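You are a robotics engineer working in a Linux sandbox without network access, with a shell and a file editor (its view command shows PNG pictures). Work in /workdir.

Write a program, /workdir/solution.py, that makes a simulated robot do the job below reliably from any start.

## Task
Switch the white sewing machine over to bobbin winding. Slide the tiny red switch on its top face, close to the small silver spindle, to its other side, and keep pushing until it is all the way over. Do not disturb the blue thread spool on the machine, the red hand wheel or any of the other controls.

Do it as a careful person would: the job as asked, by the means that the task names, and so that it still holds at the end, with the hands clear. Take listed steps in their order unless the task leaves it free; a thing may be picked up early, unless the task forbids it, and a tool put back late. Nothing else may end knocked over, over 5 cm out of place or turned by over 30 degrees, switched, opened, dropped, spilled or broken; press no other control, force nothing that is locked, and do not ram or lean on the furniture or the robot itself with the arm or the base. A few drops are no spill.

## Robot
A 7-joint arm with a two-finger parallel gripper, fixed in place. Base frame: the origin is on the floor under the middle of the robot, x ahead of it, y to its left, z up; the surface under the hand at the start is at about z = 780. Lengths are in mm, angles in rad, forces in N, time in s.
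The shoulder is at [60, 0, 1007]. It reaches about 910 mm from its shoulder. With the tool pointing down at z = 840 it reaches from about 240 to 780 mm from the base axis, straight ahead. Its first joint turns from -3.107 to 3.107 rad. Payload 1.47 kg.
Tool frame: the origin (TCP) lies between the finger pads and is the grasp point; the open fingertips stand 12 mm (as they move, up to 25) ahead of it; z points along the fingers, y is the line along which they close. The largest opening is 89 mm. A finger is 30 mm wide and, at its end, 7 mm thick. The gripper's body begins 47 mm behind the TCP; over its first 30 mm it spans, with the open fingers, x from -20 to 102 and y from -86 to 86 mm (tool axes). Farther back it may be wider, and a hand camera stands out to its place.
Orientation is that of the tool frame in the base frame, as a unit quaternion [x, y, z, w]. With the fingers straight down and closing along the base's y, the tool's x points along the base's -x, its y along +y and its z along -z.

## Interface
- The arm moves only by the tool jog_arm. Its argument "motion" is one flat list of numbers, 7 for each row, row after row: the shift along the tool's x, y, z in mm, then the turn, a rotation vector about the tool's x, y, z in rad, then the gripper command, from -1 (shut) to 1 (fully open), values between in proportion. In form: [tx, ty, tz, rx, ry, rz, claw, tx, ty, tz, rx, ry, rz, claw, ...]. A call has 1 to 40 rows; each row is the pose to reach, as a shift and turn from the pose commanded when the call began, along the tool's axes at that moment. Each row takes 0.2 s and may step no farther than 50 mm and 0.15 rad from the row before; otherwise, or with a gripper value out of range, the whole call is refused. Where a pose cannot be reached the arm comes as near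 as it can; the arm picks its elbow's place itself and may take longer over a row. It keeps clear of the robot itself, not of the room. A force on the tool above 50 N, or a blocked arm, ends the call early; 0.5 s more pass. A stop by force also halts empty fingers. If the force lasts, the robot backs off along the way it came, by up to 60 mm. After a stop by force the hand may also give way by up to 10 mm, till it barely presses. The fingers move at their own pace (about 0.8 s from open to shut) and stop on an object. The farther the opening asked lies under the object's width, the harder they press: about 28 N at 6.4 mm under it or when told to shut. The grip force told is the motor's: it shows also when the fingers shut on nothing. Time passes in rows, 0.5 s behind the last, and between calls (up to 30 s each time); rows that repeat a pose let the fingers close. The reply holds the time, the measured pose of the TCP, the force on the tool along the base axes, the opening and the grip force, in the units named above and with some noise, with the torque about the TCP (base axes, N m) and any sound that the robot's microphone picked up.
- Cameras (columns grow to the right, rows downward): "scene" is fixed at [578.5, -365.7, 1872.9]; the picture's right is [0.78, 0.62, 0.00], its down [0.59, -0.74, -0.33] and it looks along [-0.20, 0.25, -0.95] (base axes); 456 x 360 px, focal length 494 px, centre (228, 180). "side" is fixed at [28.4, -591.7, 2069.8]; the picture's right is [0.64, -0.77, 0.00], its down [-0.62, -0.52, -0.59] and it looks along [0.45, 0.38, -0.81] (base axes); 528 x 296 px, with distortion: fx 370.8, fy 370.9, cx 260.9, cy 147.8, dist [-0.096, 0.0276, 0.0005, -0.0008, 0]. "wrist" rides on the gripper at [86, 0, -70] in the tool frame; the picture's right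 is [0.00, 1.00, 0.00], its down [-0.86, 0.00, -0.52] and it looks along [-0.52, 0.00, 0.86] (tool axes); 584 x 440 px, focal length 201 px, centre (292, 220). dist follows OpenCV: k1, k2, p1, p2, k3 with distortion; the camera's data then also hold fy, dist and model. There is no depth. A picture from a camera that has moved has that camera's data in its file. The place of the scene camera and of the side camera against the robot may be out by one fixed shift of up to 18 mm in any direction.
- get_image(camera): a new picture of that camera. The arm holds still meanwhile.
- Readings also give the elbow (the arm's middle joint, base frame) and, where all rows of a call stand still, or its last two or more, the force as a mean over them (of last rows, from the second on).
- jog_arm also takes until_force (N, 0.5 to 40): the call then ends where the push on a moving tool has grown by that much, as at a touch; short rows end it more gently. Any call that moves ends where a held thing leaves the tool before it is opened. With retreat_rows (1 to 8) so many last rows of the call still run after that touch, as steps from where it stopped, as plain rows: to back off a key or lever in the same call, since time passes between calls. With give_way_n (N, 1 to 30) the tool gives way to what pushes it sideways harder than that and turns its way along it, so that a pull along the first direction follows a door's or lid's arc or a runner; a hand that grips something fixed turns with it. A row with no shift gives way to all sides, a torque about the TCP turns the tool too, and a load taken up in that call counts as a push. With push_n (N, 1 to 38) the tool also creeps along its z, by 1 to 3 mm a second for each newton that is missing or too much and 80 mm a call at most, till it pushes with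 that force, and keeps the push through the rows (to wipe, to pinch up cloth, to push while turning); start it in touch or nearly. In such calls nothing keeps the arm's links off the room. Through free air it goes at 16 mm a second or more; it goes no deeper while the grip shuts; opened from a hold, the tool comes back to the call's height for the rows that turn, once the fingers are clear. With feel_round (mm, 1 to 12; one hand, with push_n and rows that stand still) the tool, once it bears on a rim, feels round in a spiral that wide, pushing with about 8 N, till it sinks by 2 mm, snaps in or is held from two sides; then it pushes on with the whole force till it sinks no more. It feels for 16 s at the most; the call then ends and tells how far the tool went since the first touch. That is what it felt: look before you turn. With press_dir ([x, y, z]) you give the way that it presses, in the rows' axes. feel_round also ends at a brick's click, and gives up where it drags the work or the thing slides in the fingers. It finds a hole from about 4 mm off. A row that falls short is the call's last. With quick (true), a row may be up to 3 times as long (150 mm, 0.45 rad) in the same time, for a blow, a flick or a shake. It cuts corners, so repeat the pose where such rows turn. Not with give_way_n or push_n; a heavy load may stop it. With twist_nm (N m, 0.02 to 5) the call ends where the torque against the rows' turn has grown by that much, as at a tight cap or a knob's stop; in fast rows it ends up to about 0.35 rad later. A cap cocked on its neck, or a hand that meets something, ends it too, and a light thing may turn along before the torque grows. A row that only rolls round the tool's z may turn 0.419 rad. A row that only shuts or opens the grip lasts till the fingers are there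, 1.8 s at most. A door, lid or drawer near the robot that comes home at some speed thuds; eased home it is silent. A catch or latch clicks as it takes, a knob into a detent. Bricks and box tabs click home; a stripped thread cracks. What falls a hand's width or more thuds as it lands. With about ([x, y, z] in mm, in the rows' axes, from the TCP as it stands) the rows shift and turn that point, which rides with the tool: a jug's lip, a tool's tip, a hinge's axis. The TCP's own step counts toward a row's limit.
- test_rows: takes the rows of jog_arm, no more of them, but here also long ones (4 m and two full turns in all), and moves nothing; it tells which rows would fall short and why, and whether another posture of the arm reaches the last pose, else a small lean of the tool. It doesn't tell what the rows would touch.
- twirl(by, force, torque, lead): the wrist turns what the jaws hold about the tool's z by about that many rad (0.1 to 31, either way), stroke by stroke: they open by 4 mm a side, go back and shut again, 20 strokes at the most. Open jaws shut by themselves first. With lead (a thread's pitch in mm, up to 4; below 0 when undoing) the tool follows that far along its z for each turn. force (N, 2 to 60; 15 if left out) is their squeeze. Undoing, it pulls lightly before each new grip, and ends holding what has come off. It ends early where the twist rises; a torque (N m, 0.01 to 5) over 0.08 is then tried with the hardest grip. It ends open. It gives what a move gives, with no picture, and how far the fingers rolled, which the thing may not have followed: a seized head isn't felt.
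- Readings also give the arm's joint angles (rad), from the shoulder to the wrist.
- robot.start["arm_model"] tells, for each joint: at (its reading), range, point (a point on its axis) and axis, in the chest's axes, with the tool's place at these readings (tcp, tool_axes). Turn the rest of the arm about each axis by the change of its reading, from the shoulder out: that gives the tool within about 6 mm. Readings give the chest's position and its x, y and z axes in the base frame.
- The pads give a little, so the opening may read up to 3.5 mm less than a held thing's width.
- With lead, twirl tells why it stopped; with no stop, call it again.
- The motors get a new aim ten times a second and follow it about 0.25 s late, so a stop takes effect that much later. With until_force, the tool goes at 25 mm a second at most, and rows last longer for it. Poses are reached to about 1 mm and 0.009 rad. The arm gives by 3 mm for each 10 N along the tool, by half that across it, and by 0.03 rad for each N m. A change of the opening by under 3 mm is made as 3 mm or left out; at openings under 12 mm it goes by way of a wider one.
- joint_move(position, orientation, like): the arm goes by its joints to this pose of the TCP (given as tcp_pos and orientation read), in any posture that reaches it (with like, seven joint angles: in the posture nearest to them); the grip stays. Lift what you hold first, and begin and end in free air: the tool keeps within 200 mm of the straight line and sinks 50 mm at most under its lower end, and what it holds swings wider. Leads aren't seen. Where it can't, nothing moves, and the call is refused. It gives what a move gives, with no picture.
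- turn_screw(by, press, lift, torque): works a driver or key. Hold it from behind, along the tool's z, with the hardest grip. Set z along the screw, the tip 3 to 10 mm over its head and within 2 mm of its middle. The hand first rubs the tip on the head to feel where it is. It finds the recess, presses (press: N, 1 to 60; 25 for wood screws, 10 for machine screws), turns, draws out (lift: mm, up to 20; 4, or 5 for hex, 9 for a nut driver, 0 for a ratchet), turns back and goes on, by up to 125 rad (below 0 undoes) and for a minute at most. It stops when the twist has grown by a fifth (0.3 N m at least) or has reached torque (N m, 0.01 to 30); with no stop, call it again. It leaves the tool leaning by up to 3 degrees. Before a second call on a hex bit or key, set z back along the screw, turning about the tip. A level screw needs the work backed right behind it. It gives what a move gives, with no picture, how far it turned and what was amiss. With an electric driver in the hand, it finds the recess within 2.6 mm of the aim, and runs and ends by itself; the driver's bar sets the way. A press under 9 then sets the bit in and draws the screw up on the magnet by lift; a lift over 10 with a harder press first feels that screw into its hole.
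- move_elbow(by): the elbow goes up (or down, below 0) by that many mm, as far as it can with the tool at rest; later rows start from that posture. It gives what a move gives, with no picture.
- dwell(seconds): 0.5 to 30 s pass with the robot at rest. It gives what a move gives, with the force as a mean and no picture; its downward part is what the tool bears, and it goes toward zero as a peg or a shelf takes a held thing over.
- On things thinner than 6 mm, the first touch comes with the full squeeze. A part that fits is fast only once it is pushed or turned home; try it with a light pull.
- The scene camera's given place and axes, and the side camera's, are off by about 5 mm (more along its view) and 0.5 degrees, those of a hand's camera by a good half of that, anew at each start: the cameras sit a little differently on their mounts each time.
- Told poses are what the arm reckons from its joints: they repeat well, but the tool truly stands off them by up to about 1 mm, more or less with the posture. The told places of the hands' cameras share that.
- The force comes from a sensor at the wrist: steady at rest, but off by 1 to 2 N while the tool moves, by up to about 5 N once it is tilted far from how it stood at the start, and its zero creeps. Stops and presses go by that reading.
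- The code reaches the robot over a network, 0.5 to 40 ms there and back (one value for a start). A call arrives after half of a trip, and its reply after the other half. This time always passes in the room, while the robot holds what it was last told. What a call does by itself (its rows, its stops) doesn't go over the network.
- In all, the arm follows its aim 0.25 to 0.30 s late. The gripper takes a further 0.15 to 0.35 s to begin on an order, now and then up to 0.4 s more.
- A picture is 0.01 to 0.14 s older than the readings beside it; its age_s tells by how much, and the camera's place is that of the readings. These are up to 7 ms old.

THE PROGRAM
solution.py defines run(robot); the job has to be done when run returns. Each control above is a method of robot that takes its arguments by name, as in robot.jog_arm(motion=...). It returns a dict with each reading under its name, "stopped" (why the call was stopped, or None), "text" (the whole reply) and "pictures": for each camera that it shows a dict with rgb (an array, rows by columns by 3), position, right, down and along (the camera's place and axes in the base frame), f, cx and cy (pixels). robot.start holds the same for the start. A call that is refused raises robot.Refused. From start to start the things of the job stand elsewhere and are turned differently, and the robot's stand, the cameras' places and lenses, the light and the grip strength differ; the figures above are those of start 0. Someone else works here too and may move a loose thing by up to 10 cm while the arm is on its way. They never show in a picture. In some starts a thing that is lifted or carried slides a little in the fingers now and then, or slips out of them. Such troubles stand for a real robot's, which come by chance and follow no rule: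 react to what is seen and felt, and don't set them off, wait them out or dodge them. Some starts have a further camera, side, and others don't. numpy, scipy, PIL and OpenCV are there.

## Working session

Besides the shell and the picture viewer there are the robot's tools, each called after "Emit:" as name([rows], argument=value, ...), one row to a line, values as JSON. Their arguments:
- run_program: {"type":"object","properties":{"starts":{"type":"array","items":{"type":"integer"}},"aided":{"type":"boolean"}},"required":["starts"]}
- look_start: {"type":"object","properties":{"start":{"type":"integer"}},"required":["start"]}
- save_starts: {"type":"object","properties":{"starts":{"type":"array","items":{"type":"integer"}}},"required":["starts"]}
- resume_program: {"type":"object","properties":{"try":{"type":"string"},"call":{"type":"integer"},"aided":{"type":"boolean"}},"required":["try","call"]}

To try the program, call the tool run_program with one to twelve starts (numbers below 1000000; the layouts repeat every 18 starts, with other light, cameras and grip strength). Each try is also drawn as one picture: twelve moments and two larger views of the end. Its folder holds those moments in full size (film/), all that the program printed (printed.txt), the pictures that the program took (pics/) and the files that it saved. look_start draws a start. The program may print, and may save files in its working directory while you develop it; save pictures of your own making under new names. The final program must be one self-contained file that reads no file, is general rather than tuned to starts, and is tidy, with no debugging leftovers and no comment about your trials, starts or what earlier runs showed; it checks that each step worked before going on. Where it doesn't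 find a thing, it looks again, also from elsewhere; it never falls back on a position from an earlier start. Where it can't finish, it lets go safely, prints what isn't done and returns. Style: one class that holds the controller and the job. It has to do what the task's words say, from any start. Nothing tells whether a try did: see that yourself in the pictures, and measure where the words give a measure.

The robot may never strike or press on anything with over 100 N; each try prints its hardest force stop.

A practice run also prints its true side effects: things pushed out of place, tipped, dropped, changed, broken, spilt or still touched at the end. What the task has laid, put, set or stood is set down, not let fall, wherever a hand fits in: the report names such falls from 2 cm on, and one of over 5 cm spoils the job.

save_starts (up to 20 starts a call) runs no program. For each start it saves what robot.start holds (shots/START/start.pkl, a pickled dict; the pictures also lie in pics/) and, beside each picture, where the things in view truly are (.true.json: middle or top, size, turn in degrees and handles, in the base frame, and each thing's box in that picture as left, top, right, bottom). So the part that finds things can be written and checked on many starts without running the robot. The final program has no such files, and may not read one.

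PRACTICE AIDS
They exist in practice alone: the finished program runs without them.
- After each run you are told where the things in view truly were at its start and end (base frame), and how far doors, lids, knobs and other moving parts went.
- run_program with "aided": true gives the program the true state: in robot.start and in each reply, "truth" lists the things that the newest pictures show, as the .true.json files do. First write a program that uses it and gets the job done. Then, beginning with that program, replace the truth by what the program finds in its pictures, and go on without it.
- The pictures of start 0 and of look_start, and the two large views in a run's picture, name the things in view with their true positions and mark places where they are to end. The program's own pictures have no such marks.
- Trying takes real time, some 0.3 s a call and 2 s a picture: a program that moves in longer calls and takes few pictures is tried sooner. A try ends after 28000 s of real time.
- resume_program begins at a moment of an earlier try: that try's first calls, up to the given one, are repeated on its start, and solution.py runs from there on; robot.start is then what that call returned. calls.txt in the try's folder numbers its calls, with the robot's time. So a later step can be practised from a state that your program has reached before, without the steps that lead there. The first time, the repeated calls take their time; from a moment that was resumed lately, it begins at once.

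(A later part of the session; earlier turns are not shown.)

View /workdir/runs/011_start1801/film.png

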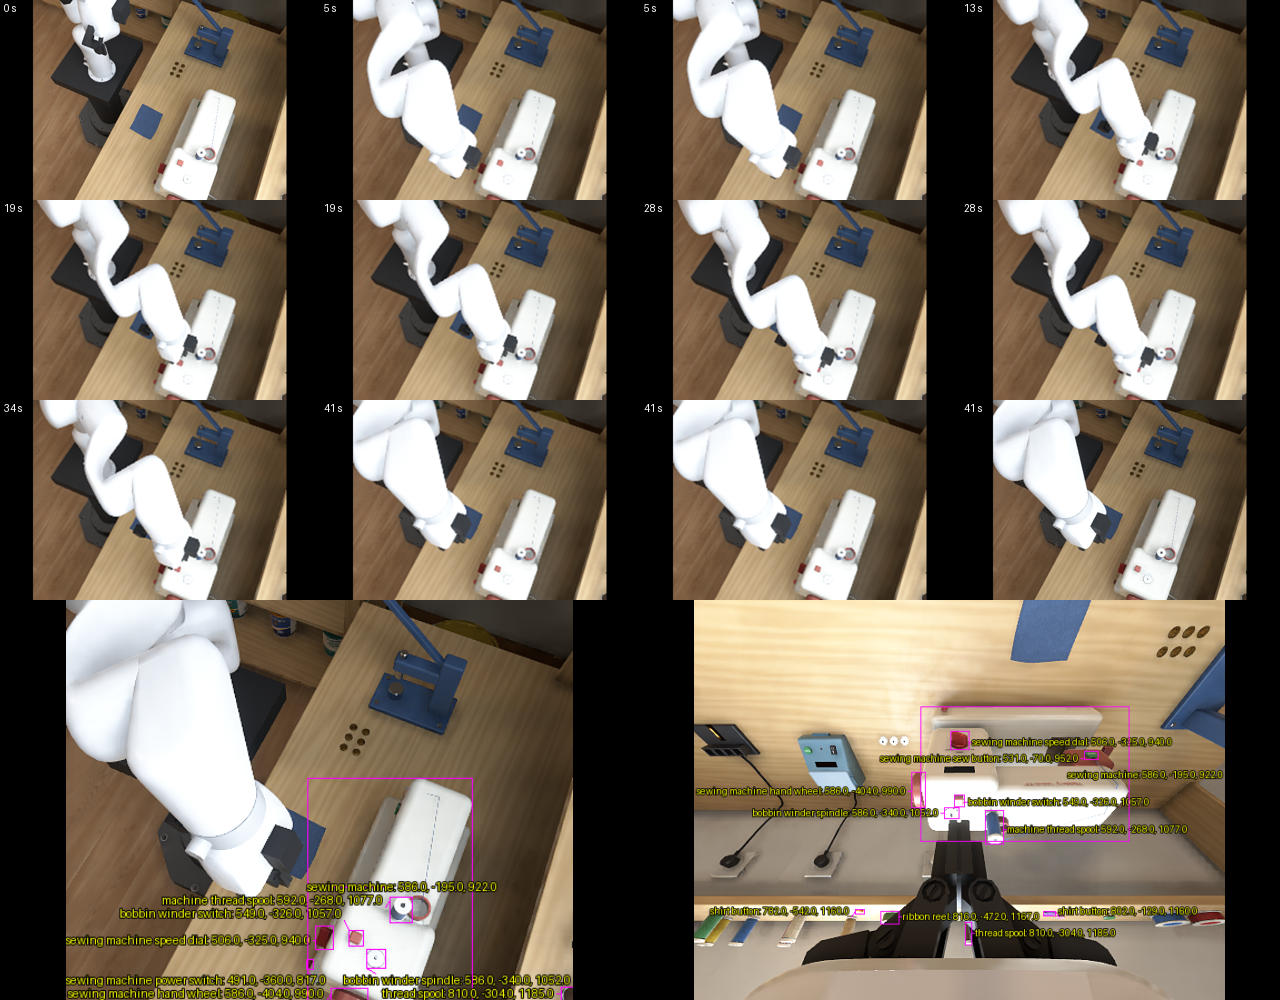

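Emit:
run_program(starts=[21612,23413,25214,27015,28816,30617,540001,720001])

```text
start 21612: the program ran to its end; ended at 40 s after 29 calls; force stops 0; side effects: none; picture: runs/012_start21612/film.png
truly, at the start (base frame, mm): bobbin winder switch middle [549.0, -358.0, 1057.0], slid to 0.0 (shut 0.0, open 18.0); machine thread spool middle [616.0, -300.0, 1077.0], turned 180.0 degrees; stud press lever middle [375.0, 210.0, 1064.0], turned to -0.0 degrees (shut 0.0, open 42.0); sewing machine sew button middle [531.0, -120.0, 952.0], slid to -0.0 (shut 0.0, open 3.0); stud press ram middle [421.0, 210.0, 904.0], slid to -0.0 (shut 0.0, open 44.0)
truly, at the end (base frame, mm): bobbin winder switch middle [549.0, -376.0, 1057.0], slid to 18.0 (shut 0.0, open 18.0); machine thread spool middle [616.0, -300.0, 1077.0], turned 180.0 degrees; bobbin winder spindle middle [586.0, -390.0, 1052.0], turned to 0.0 degrees (shut 0.0, open 360.0); sewing machine hand wheel middle [586.0, -454.0, 990.0], turned to -0.0 degrees (shut 0.0, open 360.0); sewing machine speed dial middle [506.0, -375.0, 940.0], turned to 0.0 degrees (shut 0.0, open 100.0); sewing machine middle [586.0, -245.0, 922.0], turned -90.0 degrees; thread spool middle [810.0, -354.0, 1185.0], turned -107.0 degrees; sewing machine sew button middle [531.0, -120.0, 952.0], slid to -0.0 (shut 0.0, open 3.0); thread spool middle [807.0, -290.0, 1185.0], turned -96.0 degrees; ribbon reel middle [816.0, -522.0, 1167.0], turned -63.0 degrees; shirt button middle [782.0, -592.0, 1160.0], turned -101.0 degrees; shirt button middle [802.0, -179.0, 1160.0], turned -85.0 degrees; thread spool middle [849.0, -465.0, 1185.0], turned -83.0 degrees; thread spool middle [839.0, -239.0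, 1185.0], turned -90.0 degrees; presser foot middle [569.0, -82.0, 904.0], slid to 13.9 (shut 0.0, open 14.0)
truly, parts that move: bobbin winder switch slides from 0 (shut) to 18 (open) mm: 0 at the start, 0 to 18 on the way, 18 at the end; stud press lever turns from 0 (shut) to 42 (open) degrees: -0 at the start, -0 to -0 on the way, -0 at the end; sewing machine sew button slides from 0 (shut) to 3 (open) mm: -0 at the start, -0 to -0 on the way, -0 at the end; stud press ram slides from 0 (shut) to 44 (open) mm: -0 at the start, -0 to -0 on the way, -0 at the end; bobbin winder spindle turns from 0 (shut) to 360 (open) degrees: 0 at the start, 0 to 0 on the way, 0 at the end; sewing machine speed dial turns from 0 (shut) to 100 (open) degrees: 0 at the start, 0 to 0 on the way, 0 at the end; sewing machine hand wheel turns from 0 (shut) to 360 (open) degrees: 0 at the start, 0 to 0 on the way, -0 at the end; presser foot slides from 0 (shut) to 14 (open) mm: 13.7 at the start, 13.7 to 13.9 on the way, 13.9 at the end
Done: the bobbin winder switch went 17.7 mm and stands at its far stop.

start 23413: the program ran to its end; ended at 39 s after 29 calls; force stops 0; side effects: none; picture: runs/012_start23413/film.png
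truly, at the start (base frame, mm): bobbin winder switch middle [599.0, -308.0, 1057.0], slid to 0.0 (shut 0.0, open 18.0); machine thread spool middle [666.0, -250.0, 1077.0], turned 180.0 degrees; stud press lever middle [425.0, 260.0, 1064.0], turned to -0.0 degrees (shut 0.0, open 42.0); sewing machine sew button middle [581.0, -70.0, 952.0], slid to -0.0 (shut 0.0, open 3.0)
truly, at the end (base frame, mm): bobbin winder switch middle [599.0, -326.0, 1057.0], slid to 18.0 (shut 0.0, open 18.0); machine thread spool middle [666.0, -250.0, 1077.0], turned 180.0 degrees; bobbin winder spindle middle [636.0, -340.0, 1052.0], turned to -0.0 degrees (shut 0.0, open 360.0); sewing machine hand wheel middle [636.0, -404.0, 990.0], turned to -0.0 degrees (shut 0.0, open 360.0); sewing machine speed dial middle [556.0, -325.0, 940.0], turned to 0.0 degrees (shut 0.0, open 100.0); sewing machine middle [636.0, -195.0, 922.0], turned -90.0 degrees; thread spool middle [860.0, -304.0, 1185.0], turned -107.0 degrees; thread spool middle [857.0, -240.0, 1185.0], turned -96.0 degrees; sewing machine sew button middle [581.0, -70.0, 952.0], slid to -0.0 (shut 0.0, open 3.0); sewing machine power switch middle [541.0, -360.0, 817.0], turned to -0.0 degrees (shut 0.0, open 18.0); ribbon reel middle [866.0, -472.0, 1167.0], turned -63.0 degrees; shirt button middle [832.0, -542.0, 1160.0], turned -101.0 degrees; shirt button middle [852.0, -129.0, 1160.0], turned -85.0 degrees; thread spool middle [899.0, -415.0, 1185.0], turned -83.0 degrees; thread spool middle [889.0, -189.0, 1185.0], turned -90.0 degrees; presser foot middle [619.0, -32.0, 904.0], slid to 13.9 (shut 0.0, open 14.0)
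truly, parts that move: bobbin winder switch slides from 0 (shut) to 18 (open) mm: 0 at the start, 0 to 18 on the way, 18 at the end; stud press lever turns from 0 (shut) to 42 (open) degrees: -0 at the start, -0 to -0 on the way, -0 at the end; sewing machine sew button slides from 0 (shut) to 3 (open) mm: -0 at the start, -0 to -0 on the way, -0 at the end; bobbin winder spindle turns from 0 (shut) to 360 (open) degrees: 0 at the start, 0 to 0 on the way, -0 at the end; sewing machine speed dial turns from 0 (shut) to 100 (open) degrees: 0 at the start, 0 to 0 on the way, 0 at the end; sewing machine hand wheel turns from 0 (shut) to 360 (open) degrees: 0 at the start, 0 to 0 on the way, -0 at the end; presser foot slides from 0 (shut) to 14 (open) mm: 13.7 at the start, 13.7 to 13.9 on the way, 13.9 at the end; sewing machine power switch turns from 0 (shut) to 18 (open) degrees: -0 at the start, -0 to -0 on the way, -0 at the end
Done: the bobbin winder switch went 18.1 mm and stands at its far stop.

start 25214: the program ran to its end; ended at 42 s after 30 calls; force stops 0; side effects: none; picture: runs/012_start25214/film.png
truly, at the start (base frame, mm): bobbin winder switch middle [549.0, -358.0, 1057.0], slid to 0.0 (shut 0.0, open 18.0); machine thread spool middle [616.0, -300.0, 1077.0], turned 180.0 degrees
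truly, at the end (base frame, mm): bobbin winder switch middle [549.0, -376.0, 1057.0], slid to 17.9 (shut 0.0, open 18.0); machine thread spool middle [616.0, -300.0, 1077.0], turned 180.0 degrees; bobbin winder spindle middle [586.0, -390.0, 1052.0], turned to -0.0 degrees (shut 0.0, open 360.0); sewing machine hand wheel middle [586.0, -454.0, 990.0], turned to -0.0 degrees (shut 0.0, open 360.0); sewing machine speed dial middle [506.0, -375.0, 940.0], turned to 0.0 degrees (shut 0.0, open 100.0); sewing machine middle [586.0, -245.0, 922.0], turned -90.0 degrees; thread spool middle [810.0, -354.0, 1185.0], turned -107.0 degrees; sewing machine sew button middle [531.0, -120.0, 952.0], slid to -0.0 (shut 0.0, open 3.0); thread spool middle [807.0, -290.0, 1185.0], turned -96.0 degrees; sewing machine power switch middle [491.0, -410.0, 817.0], turned to -0.0 degrees (shut 0.0, open 18.0); ribbon reel middle [816.0, -522.0, 1167.0], turned -63.0 degrees; shirt button middle [782.0, -592.0, 1160.0], turned -101.0 degrees; shirt button middle [802.0, -179.0, 1160.0], turned -85.0 degrees; thread spool middle [839.0, -239.0, 1185.0], turned -90.0 degrees; presser foot middle [569.0, -82.0, 904.0], slid to 13.9 (shut 0.0, open 14.0)
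truly, parts that move: bobbin winder switch slides from 0 (shut) to 18 (open) mm: 0 at the start, 0 to 18 on the way, 17.9 at the end; bobbin winder spindle turns from 0 (shut) to 360 (open) degrees: 0 at the start, 0 to 0 on the way, -0 at the end; sewing machine speed dial turns from 0 (shut) to 100 (open) degrees: 0 at the start, 0 to 0 on the way, 0 at the end; sewing machine hand wheel turns from 0 (shut) to 360 (open) degrees: 0 at the start, 0 to 0 on the way, -0 at the end; sewing machine sew button slides from 0 (shut) to 3 (open) mm: -0 at the start, -0 to -0 on the way, -0 at the end; presser foot slides from 0 (shut) to 14 (open) mm: 13.7 at the start, 13.7 to 13.9 on the way, 13.9 at the end; sewing machine power switch turns from 0 (shut) to 18 (open) degrees: -0 at the start, -0 to -0 on the way, -0 at the end
Done: the bobbin winder switch went 17.9 mm and stands at its far stop.

start 27015: the program ran to its end; ended at 40 s after 29 calls; force stops 0; side effects: none; picture: runs/012_start27015/film.png
truly, at the start (base frame, mm): bobbin winder switch middle [549.0, -358.0, 1057.0], slid to 0.0 (shut 0.0, open 18.0); machine thread spool middle [616.0, -300.0, 1077.0], turned 180.0 degrees; sewing machine sew button middle [531.0, -120.0, 952.0], slid to -0.0 (shut 0.0, open 3.0)
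truly, at the end (base frame, mm): bobbin winder switch middle [549.0, -376.0, 1057.0], slid to 17.9 (shut 0.0, open 18.0); machine thread spool middle [616.0, -300.0, 1077.0], turned 180.0 degrees; bobbin winder spindle middle [586.0, -390.0, 1052.0], turned to 0.0 degrees (shut 0.0, open 360.0); sewing machine hand wheel middle [586.0, -454.0, 990.0], turned to -0.0 degrees (shut 0.0, open 360.0); sewing machine speed dial middle [506.0, -375.0, 940.0], turned to 0.0 degrees (shut 0.0, open 100.0); sewing machine middle [586.0, -245.0, 922.0], turned -90.0 degrees; thread spool middle [810.0, -354.0, 1185.0], turned -107.0 degrees; sewing machine sew button middle [531.0, -120.0, 952.0], slid to -0.0 (shut 0.0, open 3.0); thread spool middle [807.0, -290.0, 1185.0], turned -96.0 degrees; sewing machine power switch middle [491.0, -410.0, 817.0], turned to -0.0 degrees (shut 0.0, open 18.0); ribbon reel middle [816.0, -522.0, 1167.0], turned -63.0 degrees; shirt button middle [782.0, -592.0, 1160.0], turned -101.0 degrees; shirt button middle [802.0, -179.0, 1160.0], turned -85.0 degrees; thread spool middle [849.0, -465.0, 1185.0], turned -83.0 degrees; thread spool middle [839.0, -239.0, 1185.0], turned -90.0 degrees
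truly, parts that move: bobbin winder switch slides from 0 (shut) to 18 (open) mm: 0 at the start, 0 to 18 on the way, 17.9 at the end; sewing machine sew button slides from 0 (shut) to 3 (open) mm: -0 at the start, -0 to -0 on the way, -0 at the end; bobbin winder spindle turns from 0 (shut) to 360 (open) degrees: 0 at the start, 0 to 0 on the way, 0 at the end; sewing machine speed dial turns from 0 (shut) to 100 (open) degrees: 0 at the start, 0 to 0 on the way, 0 at the end; sewing machine hand wheel turns from 0 (shut) to 360 (open) degrees: 0 at the start, 0 to 0 on the way, -0 at the end; presser foot slides from 0 (shut) to 14 (open) mm: 13.7 at the start, 13.7 to 13.9 on the way, 13.9 at the end; sewing machine power switch turns from 0 (shut) to 18 (open) degrees: -0 at the start, -0 to -0 on the way, -0 at the end
Done: the bobbin winder switch went 18.1 mm and stands at its far stop.

start 28816: the program ran to its end; ended at 38 s after 29 calls; force stops 0; side effects: none; picture: runs/012_start28816/film.png
truly, at the start (base frame, mm): bobbin winder switch middle [549.0, -358.0, 1057.0], slid to 0.0 (shut 0.0, open 18.0); machine thread spool middle [616.0, -300.0, 1077.0], turned 180.0 degrees
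truly, at the end (base frame, mm): bobbin winder switch middle [549.0, -376.0, 1057.0], slid to 18.0 (shut 0.0, open 18.0); machine thread spool middle [616.0, -300.0, 1077.0], turned 180.0 degrees; bobbin winder spindle middle [586.0, -390.0, 1052.0], turned to -0.0 degrees (shut 0.0, open 360.0); sewing machine hand wheel middle [586.0, -454.0, 990.0], turned to -0.0 degrees (shut 0.0, open 360.0); sewing machine speed dial middle [506.0, -375.0, 940.0], turned to 0.0 degrees (shut 0.0, open 100.0); sewing machine middle [586.0, -245.0, 922.0], turned -90.0 degrees; thread spool middle [810.0, -354.0, 1185.0], turned -107.0 degrees; sewing machine sew button middle [531.0, -120.0, 952.0], slid to -0.0 (shut 0.0, open 3.0); thread spool middle [807.0, -290.0, 1185.0], turned -96.0 degrees; sewing machine power switch middle [491.0, -410.0, 817.0], turned to -0.0 degrees (shut 0.0, open 18.0); ribbon reel middle [816.0, -522.0, 1167.0], turned -63.0 degrees; shirt button middle [782.0, -592.0, 1160.0], turned -101.0 degrees; shirt button middle [802.0, -179.0, 1160.0], turned -85.0 degrees; thread spool middle [849.0, -465.0, 1185.0], turned -83.0 degrees; thread spool middle [839.0, -239.0, 1185.0], turned -90.0 degrees; presser foot middle [569.0, -82.0, 904.0], slid to 13.9 (shut 0.0, open 14.0)
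truly, parts that move: bobbin winder switch slides from 0 (shut) to 18 (open) mm: 0 at the start, 0 to 18 on the way, 18 at the end; bobbin winder spindle turns from 0 (shut) to 360 (open) degrees: 0 at the start, 0 to 0 on the way, -0 at the end; sewing machine speed dial turns from 0 (shut) to 100 (open) degrees: 0 at the start, 0 to 0 on the way, 0 at the end; sewing machine hand wheel turns from 0 (shut) to 360 (open) degrees: 0 at the start, 0 to 0 on the way, -0 at the end; sewing machine sew button slides from 0 (shut) to 3 (open) mm: -0 at the start, -0 to -0 on the way, -0 at the end; presser foot slides from 0 (shut) to 14 (open) mm: 13.7 at the start, 13.7 to 13.9 on the way, 13.9 at the end; sewing machine power switch turns from 0 (shut) to 18 (open) degrees: -0 at the start, -0 to -0 on the way, -0 at the end
Done: the bobbin winder switch went 18.0 mm and stands at its far stop.

start 30617: the program ran to its end; ended at 42 s after 29 calls; force stops 0; side effects: none; picture: runs/012_start30617/film.png
truly, at the start (base frame, mm): bobbin winder switch middle [549.0, -358.0, 1057.0], slid to 0.0 (shut 0.0, open 18.0); machine thread spool middle [616.0, -300.0, 1077.0], turned 180.0 degrees; stud press lever middle [375.0, 210.0, 1064.0], turned to -0.0 degrees (shut 0.0, open 42.0); sewing machine sew button middle [531.0, -120.0, 952.0], slid to -0.0 (shut 0.0, open 3.0); stud press ram middle [421.0, 210.0, 904.0], slid to -0.0 (shut 0.0, open 44.0)
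truly, at the end (base frame, mm): bobbin winder switch middle [549.0, -376.0, 1057.0], slid to 18.0 (shut 0.0, open 18.0); machine thread spool middle [616.0, -300.0, 1077.0], turned 180.0 degrees; bobbin winder spindle middle [586.0, -390.0, 1052.0], turned to -0.0 degrees (shut 0.0, open 360.0); sewing machine hand wheel middle [586.0, -454.0, 990.0], turned to -0.0 degrees (shut 0.0, open 360.0); sewing machine speed dial middle [506.0, -375.0, 940.0], turned to 0.0 degrees (shut 0.0, open 100.0); sewing machine middle [586.0, -245.0, 922.0], turned -90.0 degrees; thread spool middle [810.0, -354.0, 1185.0], turned -107.0 degrees; sewing machine sew button middle [531.0, -120.0, 952.0], slid to -0.0 (shut 0.0, open 3.0); thread spool middle [807.0, -290.0, 1185.0], turned -96.0 degrees; sewing machine power switch middle [491.0, -410.0, 817.0], turned to -0.0 degrees (shut 0.0, open 18.0); ribbon reel middle [816.0, -522.0, 1167.0], turned -63.0 degrees; shirt button middle [782.0, -592.0, 1160.0], turned -101.0 degrees; shirt button middle [802.0, -179.0, 1160.0], turned -85.0 degrees; thread spool middle [849.0, -465.0, 1185.0], turned -83.0 degrees; thread spool middle [839.0, -239.0, 1185.0], turned -90.0 degrees; presser foot middle [569.0, -82.0, 904.0], slid to 13.9 (shut 0.0, open 14.0)
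truly, parts that move: bobbin winder switch slides from 0 (shut) to 18 (open) mm: 0 at the start, 0 to 18 on the way, 18 at the end; stud press lever turns from 0 (shut) to 42 (open) degrees: -0 at the start, -0 to -0 on the way, -0 at the end; sewing machine sew button slides from 0 (shut) to 3 (open) mm: -0 at the start, -0 to -0 on the way, -0 at the end; stud press ram slides from 0 (shut) to 44 (open) mm: -0 at the start, -0 to -0 on the way, -0 at the end; bobbin winder spindle turns from 0 (shut) to 360 (open) degrees: 0 at the start, 0 to 0 on the way, -0 at the end; sewing machine speed dial turns from 0 (shut) to 100 (open) degrees: 0 at the start, 0 to 0 on the way, 0 at the end; sewing machine hand wheel turns from 0 (shut) to 360 (open) degrees: 0 at the start, 0 to 0 on the way, -0 at the end; presser foot slides from 0 (shut) to 14 (open) mm: 13.7 at the start, 13.7 to 13.9 on the way, 13.9 at the end
Done: the bobbin winder switch went 17.8 mm and stands at its far stop.

start 540001: the program ran to its end; ended at 38 s after 29 calls; force stops 0; side effects: none; picture: runs/012_start540001/film.png
truly, at the start (base frame, mm): bobbin winder switch middle [550.0, -308.0, 1057.0], slid to 0.0 (shut 0.0, open 18.0); machine thread spool middle [592.0, -268.0, 1077.0], turned -36.0 degrees; stud press lever middle [375.0, 260.0, 1064.0], turned to -0.0 degrees (shut 0.0, open 42.0); sewing machine sew button middle [531.0, -70.0, 952.0], slid to -0.0 (shut 0.0, open 3.0)
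truly, at the end (base frame, mm): bobbin winder switch middle [550.0, -326.0, 1057.0], slid to 18.0 (shut 0.0, open 18.0); machine thread spool middle [592.0, -268.0, 1077.0], turned -36.0 degrees; bobbin winder spindle middle [586.0, -340.0, 1052.0], turned to 0.0 degrees (shut 0.0, open 360.0); sewing machine hand wheel middle [586.0, -404.0, 990.0], turned to -0.0 degrees (shut 0.0, open 360.0); sewing machine speed dial middle [506.0, -325.0, 940.0], turned to 0.0 degrees (shut 0.0, open 100.0); sewing machine middle [586.0, -195.0, 922.0], turned -90.0 degrees; thread spool middle [810.0, -304.0, 1185.0], turned -107.0 degrees; thread spool middle [807.0, -239.0, 1185.0], turned -96.0 degrees; sewing machine sew button middle [531.0, -70.0, 952.0], slid to -0.0 (shut 0.0, open 3.0); ribbon reel middle [816.0, -471.0, 1167.0], turned -63.0 degrees; shirt button middle [783.0, -542.0, 1160.0], turned -101.0 degrees; shirt button middle [802.0, -129.0, 1160.0], turned -85.0 degrees; thread spool middle [850.0, -415.0, 1185.0], turned -83.0 degrees; thread spool middle [839.0, -188.0, 1185.0], turned -90.0 degrees; presser foot middle [569.0, -32.0, 904.0], slid to 13.9 (shut 0.0, open 14.0)
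truly, parts that move: bobbin winder switch slides from 0 (shut) to 18 (open) mm: 0 at the start, 0 to 18 on the way, 18 at the end; stud press lever turns from 0 (shut) to 42 (open) degrees: -0 at the start, -0 to -0 on the way, -0 at the end; sewing machine sew button slides from 0 (shut) to 3 (open) mm: -0 at the start, -0 to -0 on the way, -0 at the end; bobbin winder spindle turns from 0 (shut) to 360 (open) degrees: 0 at the start, 0 to 0 on the way, 0 at the end; sewing machine speed dial turns from 0 (shut) to 100 (open) degrees: 0 at the start, 0 to 0 on the way, 0 at the end; sewing machine hand wheel turns from 0 (shut) to 360 (open) degrees: 0 at the start, 0 to 0 on the way, -0 at the end; presser foot slides from 0 (shut) to 14 (open) mm: 13.7 at the start, 13.7 to 13.9 on the way, 13.9 at the end; sewing machine power switch turns from 0 (shut) to 18 (open) degrees: -0 at the start, -0 to -0 on the way, -0 at the end
Done: the bobbin winder switch went 17.7 mm and stands at its far stop.

start 720001: the program ran to its end; ended at 42 s after 30 calls; force stops 0; side effects: none; picture: runs/012_start720001/film.png
truly, at the start (base frame, mm): bobbin winder switch middle [549.0, -308.0, 1057.0], slid to 0.0 (shut 0.0, open 18.0); machine thread spool middle [592.0, -268.0, 1077.0], turned -36.0 degrees
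truly, at the end (base frame, mm): bobbin winder switch middle [549.0, -326.0, 1057.0], slid to 18.0 (shut 0.0, open 18.0); machine thread spool middle [592.0, -268.0, 1077.0], turned -36.0 degrees; bobbin winder spindle middle [586.0, -340.0, 1052.0], turned to -0.0 degrees (shut 0.0, open 360.0); sewing machine hand wheel middle [586.0, -404.0, 990.0], turned to -0.0 degrees (shut 0.0, open 360.0); sewing machine speed dial middle [506.0, -325.0, 940.0], turned to 0.0 degrees (shut 0.0, open 100.0); sewing machine middle [586.0, -195.0, 922.0], turned -90.0 degrees; thread spool middle [810.0, -304.0, 1185.0], turned -107.0 degrees; thread spool middle [807.0, -240.0, 1185.0], turned -96.0 degrees; sewing machine sew button middle [531.0, -70.0, 952.0], slid to -0.0 (shut 0.0, open 3.0); ribbon reel middle [816.0, -472.0, 1167.0], turned -63.0 degrees; shirt button middle [782.0, -542.0, 1160.0], turned -101.0 degrees; shirt button middle [802.0, -129.0, 1160.0], turned -85.0 degrees; thread spool middle [849.0, -415.0, 1185.0], turned -83.0 degrees; thread spool middle [839.0, -189.0, 1185.0], turned -90.0 degrees; presser foot middle [569.0, -32.0, 904.0], slid to 13.9 (shut 0.0, open 14.0)
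truly, parts that move: bobbin winder switch slides from 0 (shut) to 18 (open) mm: 0 at the start, 0 to 18 on the way, 18 at the end; bobbin winder spindle turns from 0 (shut) to 360 (open) degrees: 0 at the start, 0 to 0 on the way, -0 at the end; sewing machine speed dial turns from 0 (shut) to 100 (open) degrees: 0 at the start, 0 to 0 on the way, 0 at the end; sewing machine hand wheel turns from 0 (shut) to 360 (open) degrees: 0 at the start, 0 to 0 on the way, -0 at the end; sewing machine sew button slides from 0 (shut) to 3 (open) mm: -0 at the start, -0 to -0 on the way, -0 at the end; presser foot slides from 0 (shut) to 14 (open) mm: 13.7 at the start, 13.7 to 13.9 on the way, 13.9 at the end; sewing machine power switch turns from 0 (shut) to 18 (open) degrees: -0 at the start, -0 to -0 on the way, -0 at the end
Done: the bobbin winder switch went 17.6 mm and stands at its far stop.
```

```bash
cd /workdir && cmp solution.py runs/012_start720001/solution.py && cmp solution.py runs/011_start180/solution.py && echo same; grep -nE "DBG|open\(|truth|pickle|^class " solution.py; wc -l solution.py
```

```text
same
50:class WinderSwitchJob:
511 solution.py
```

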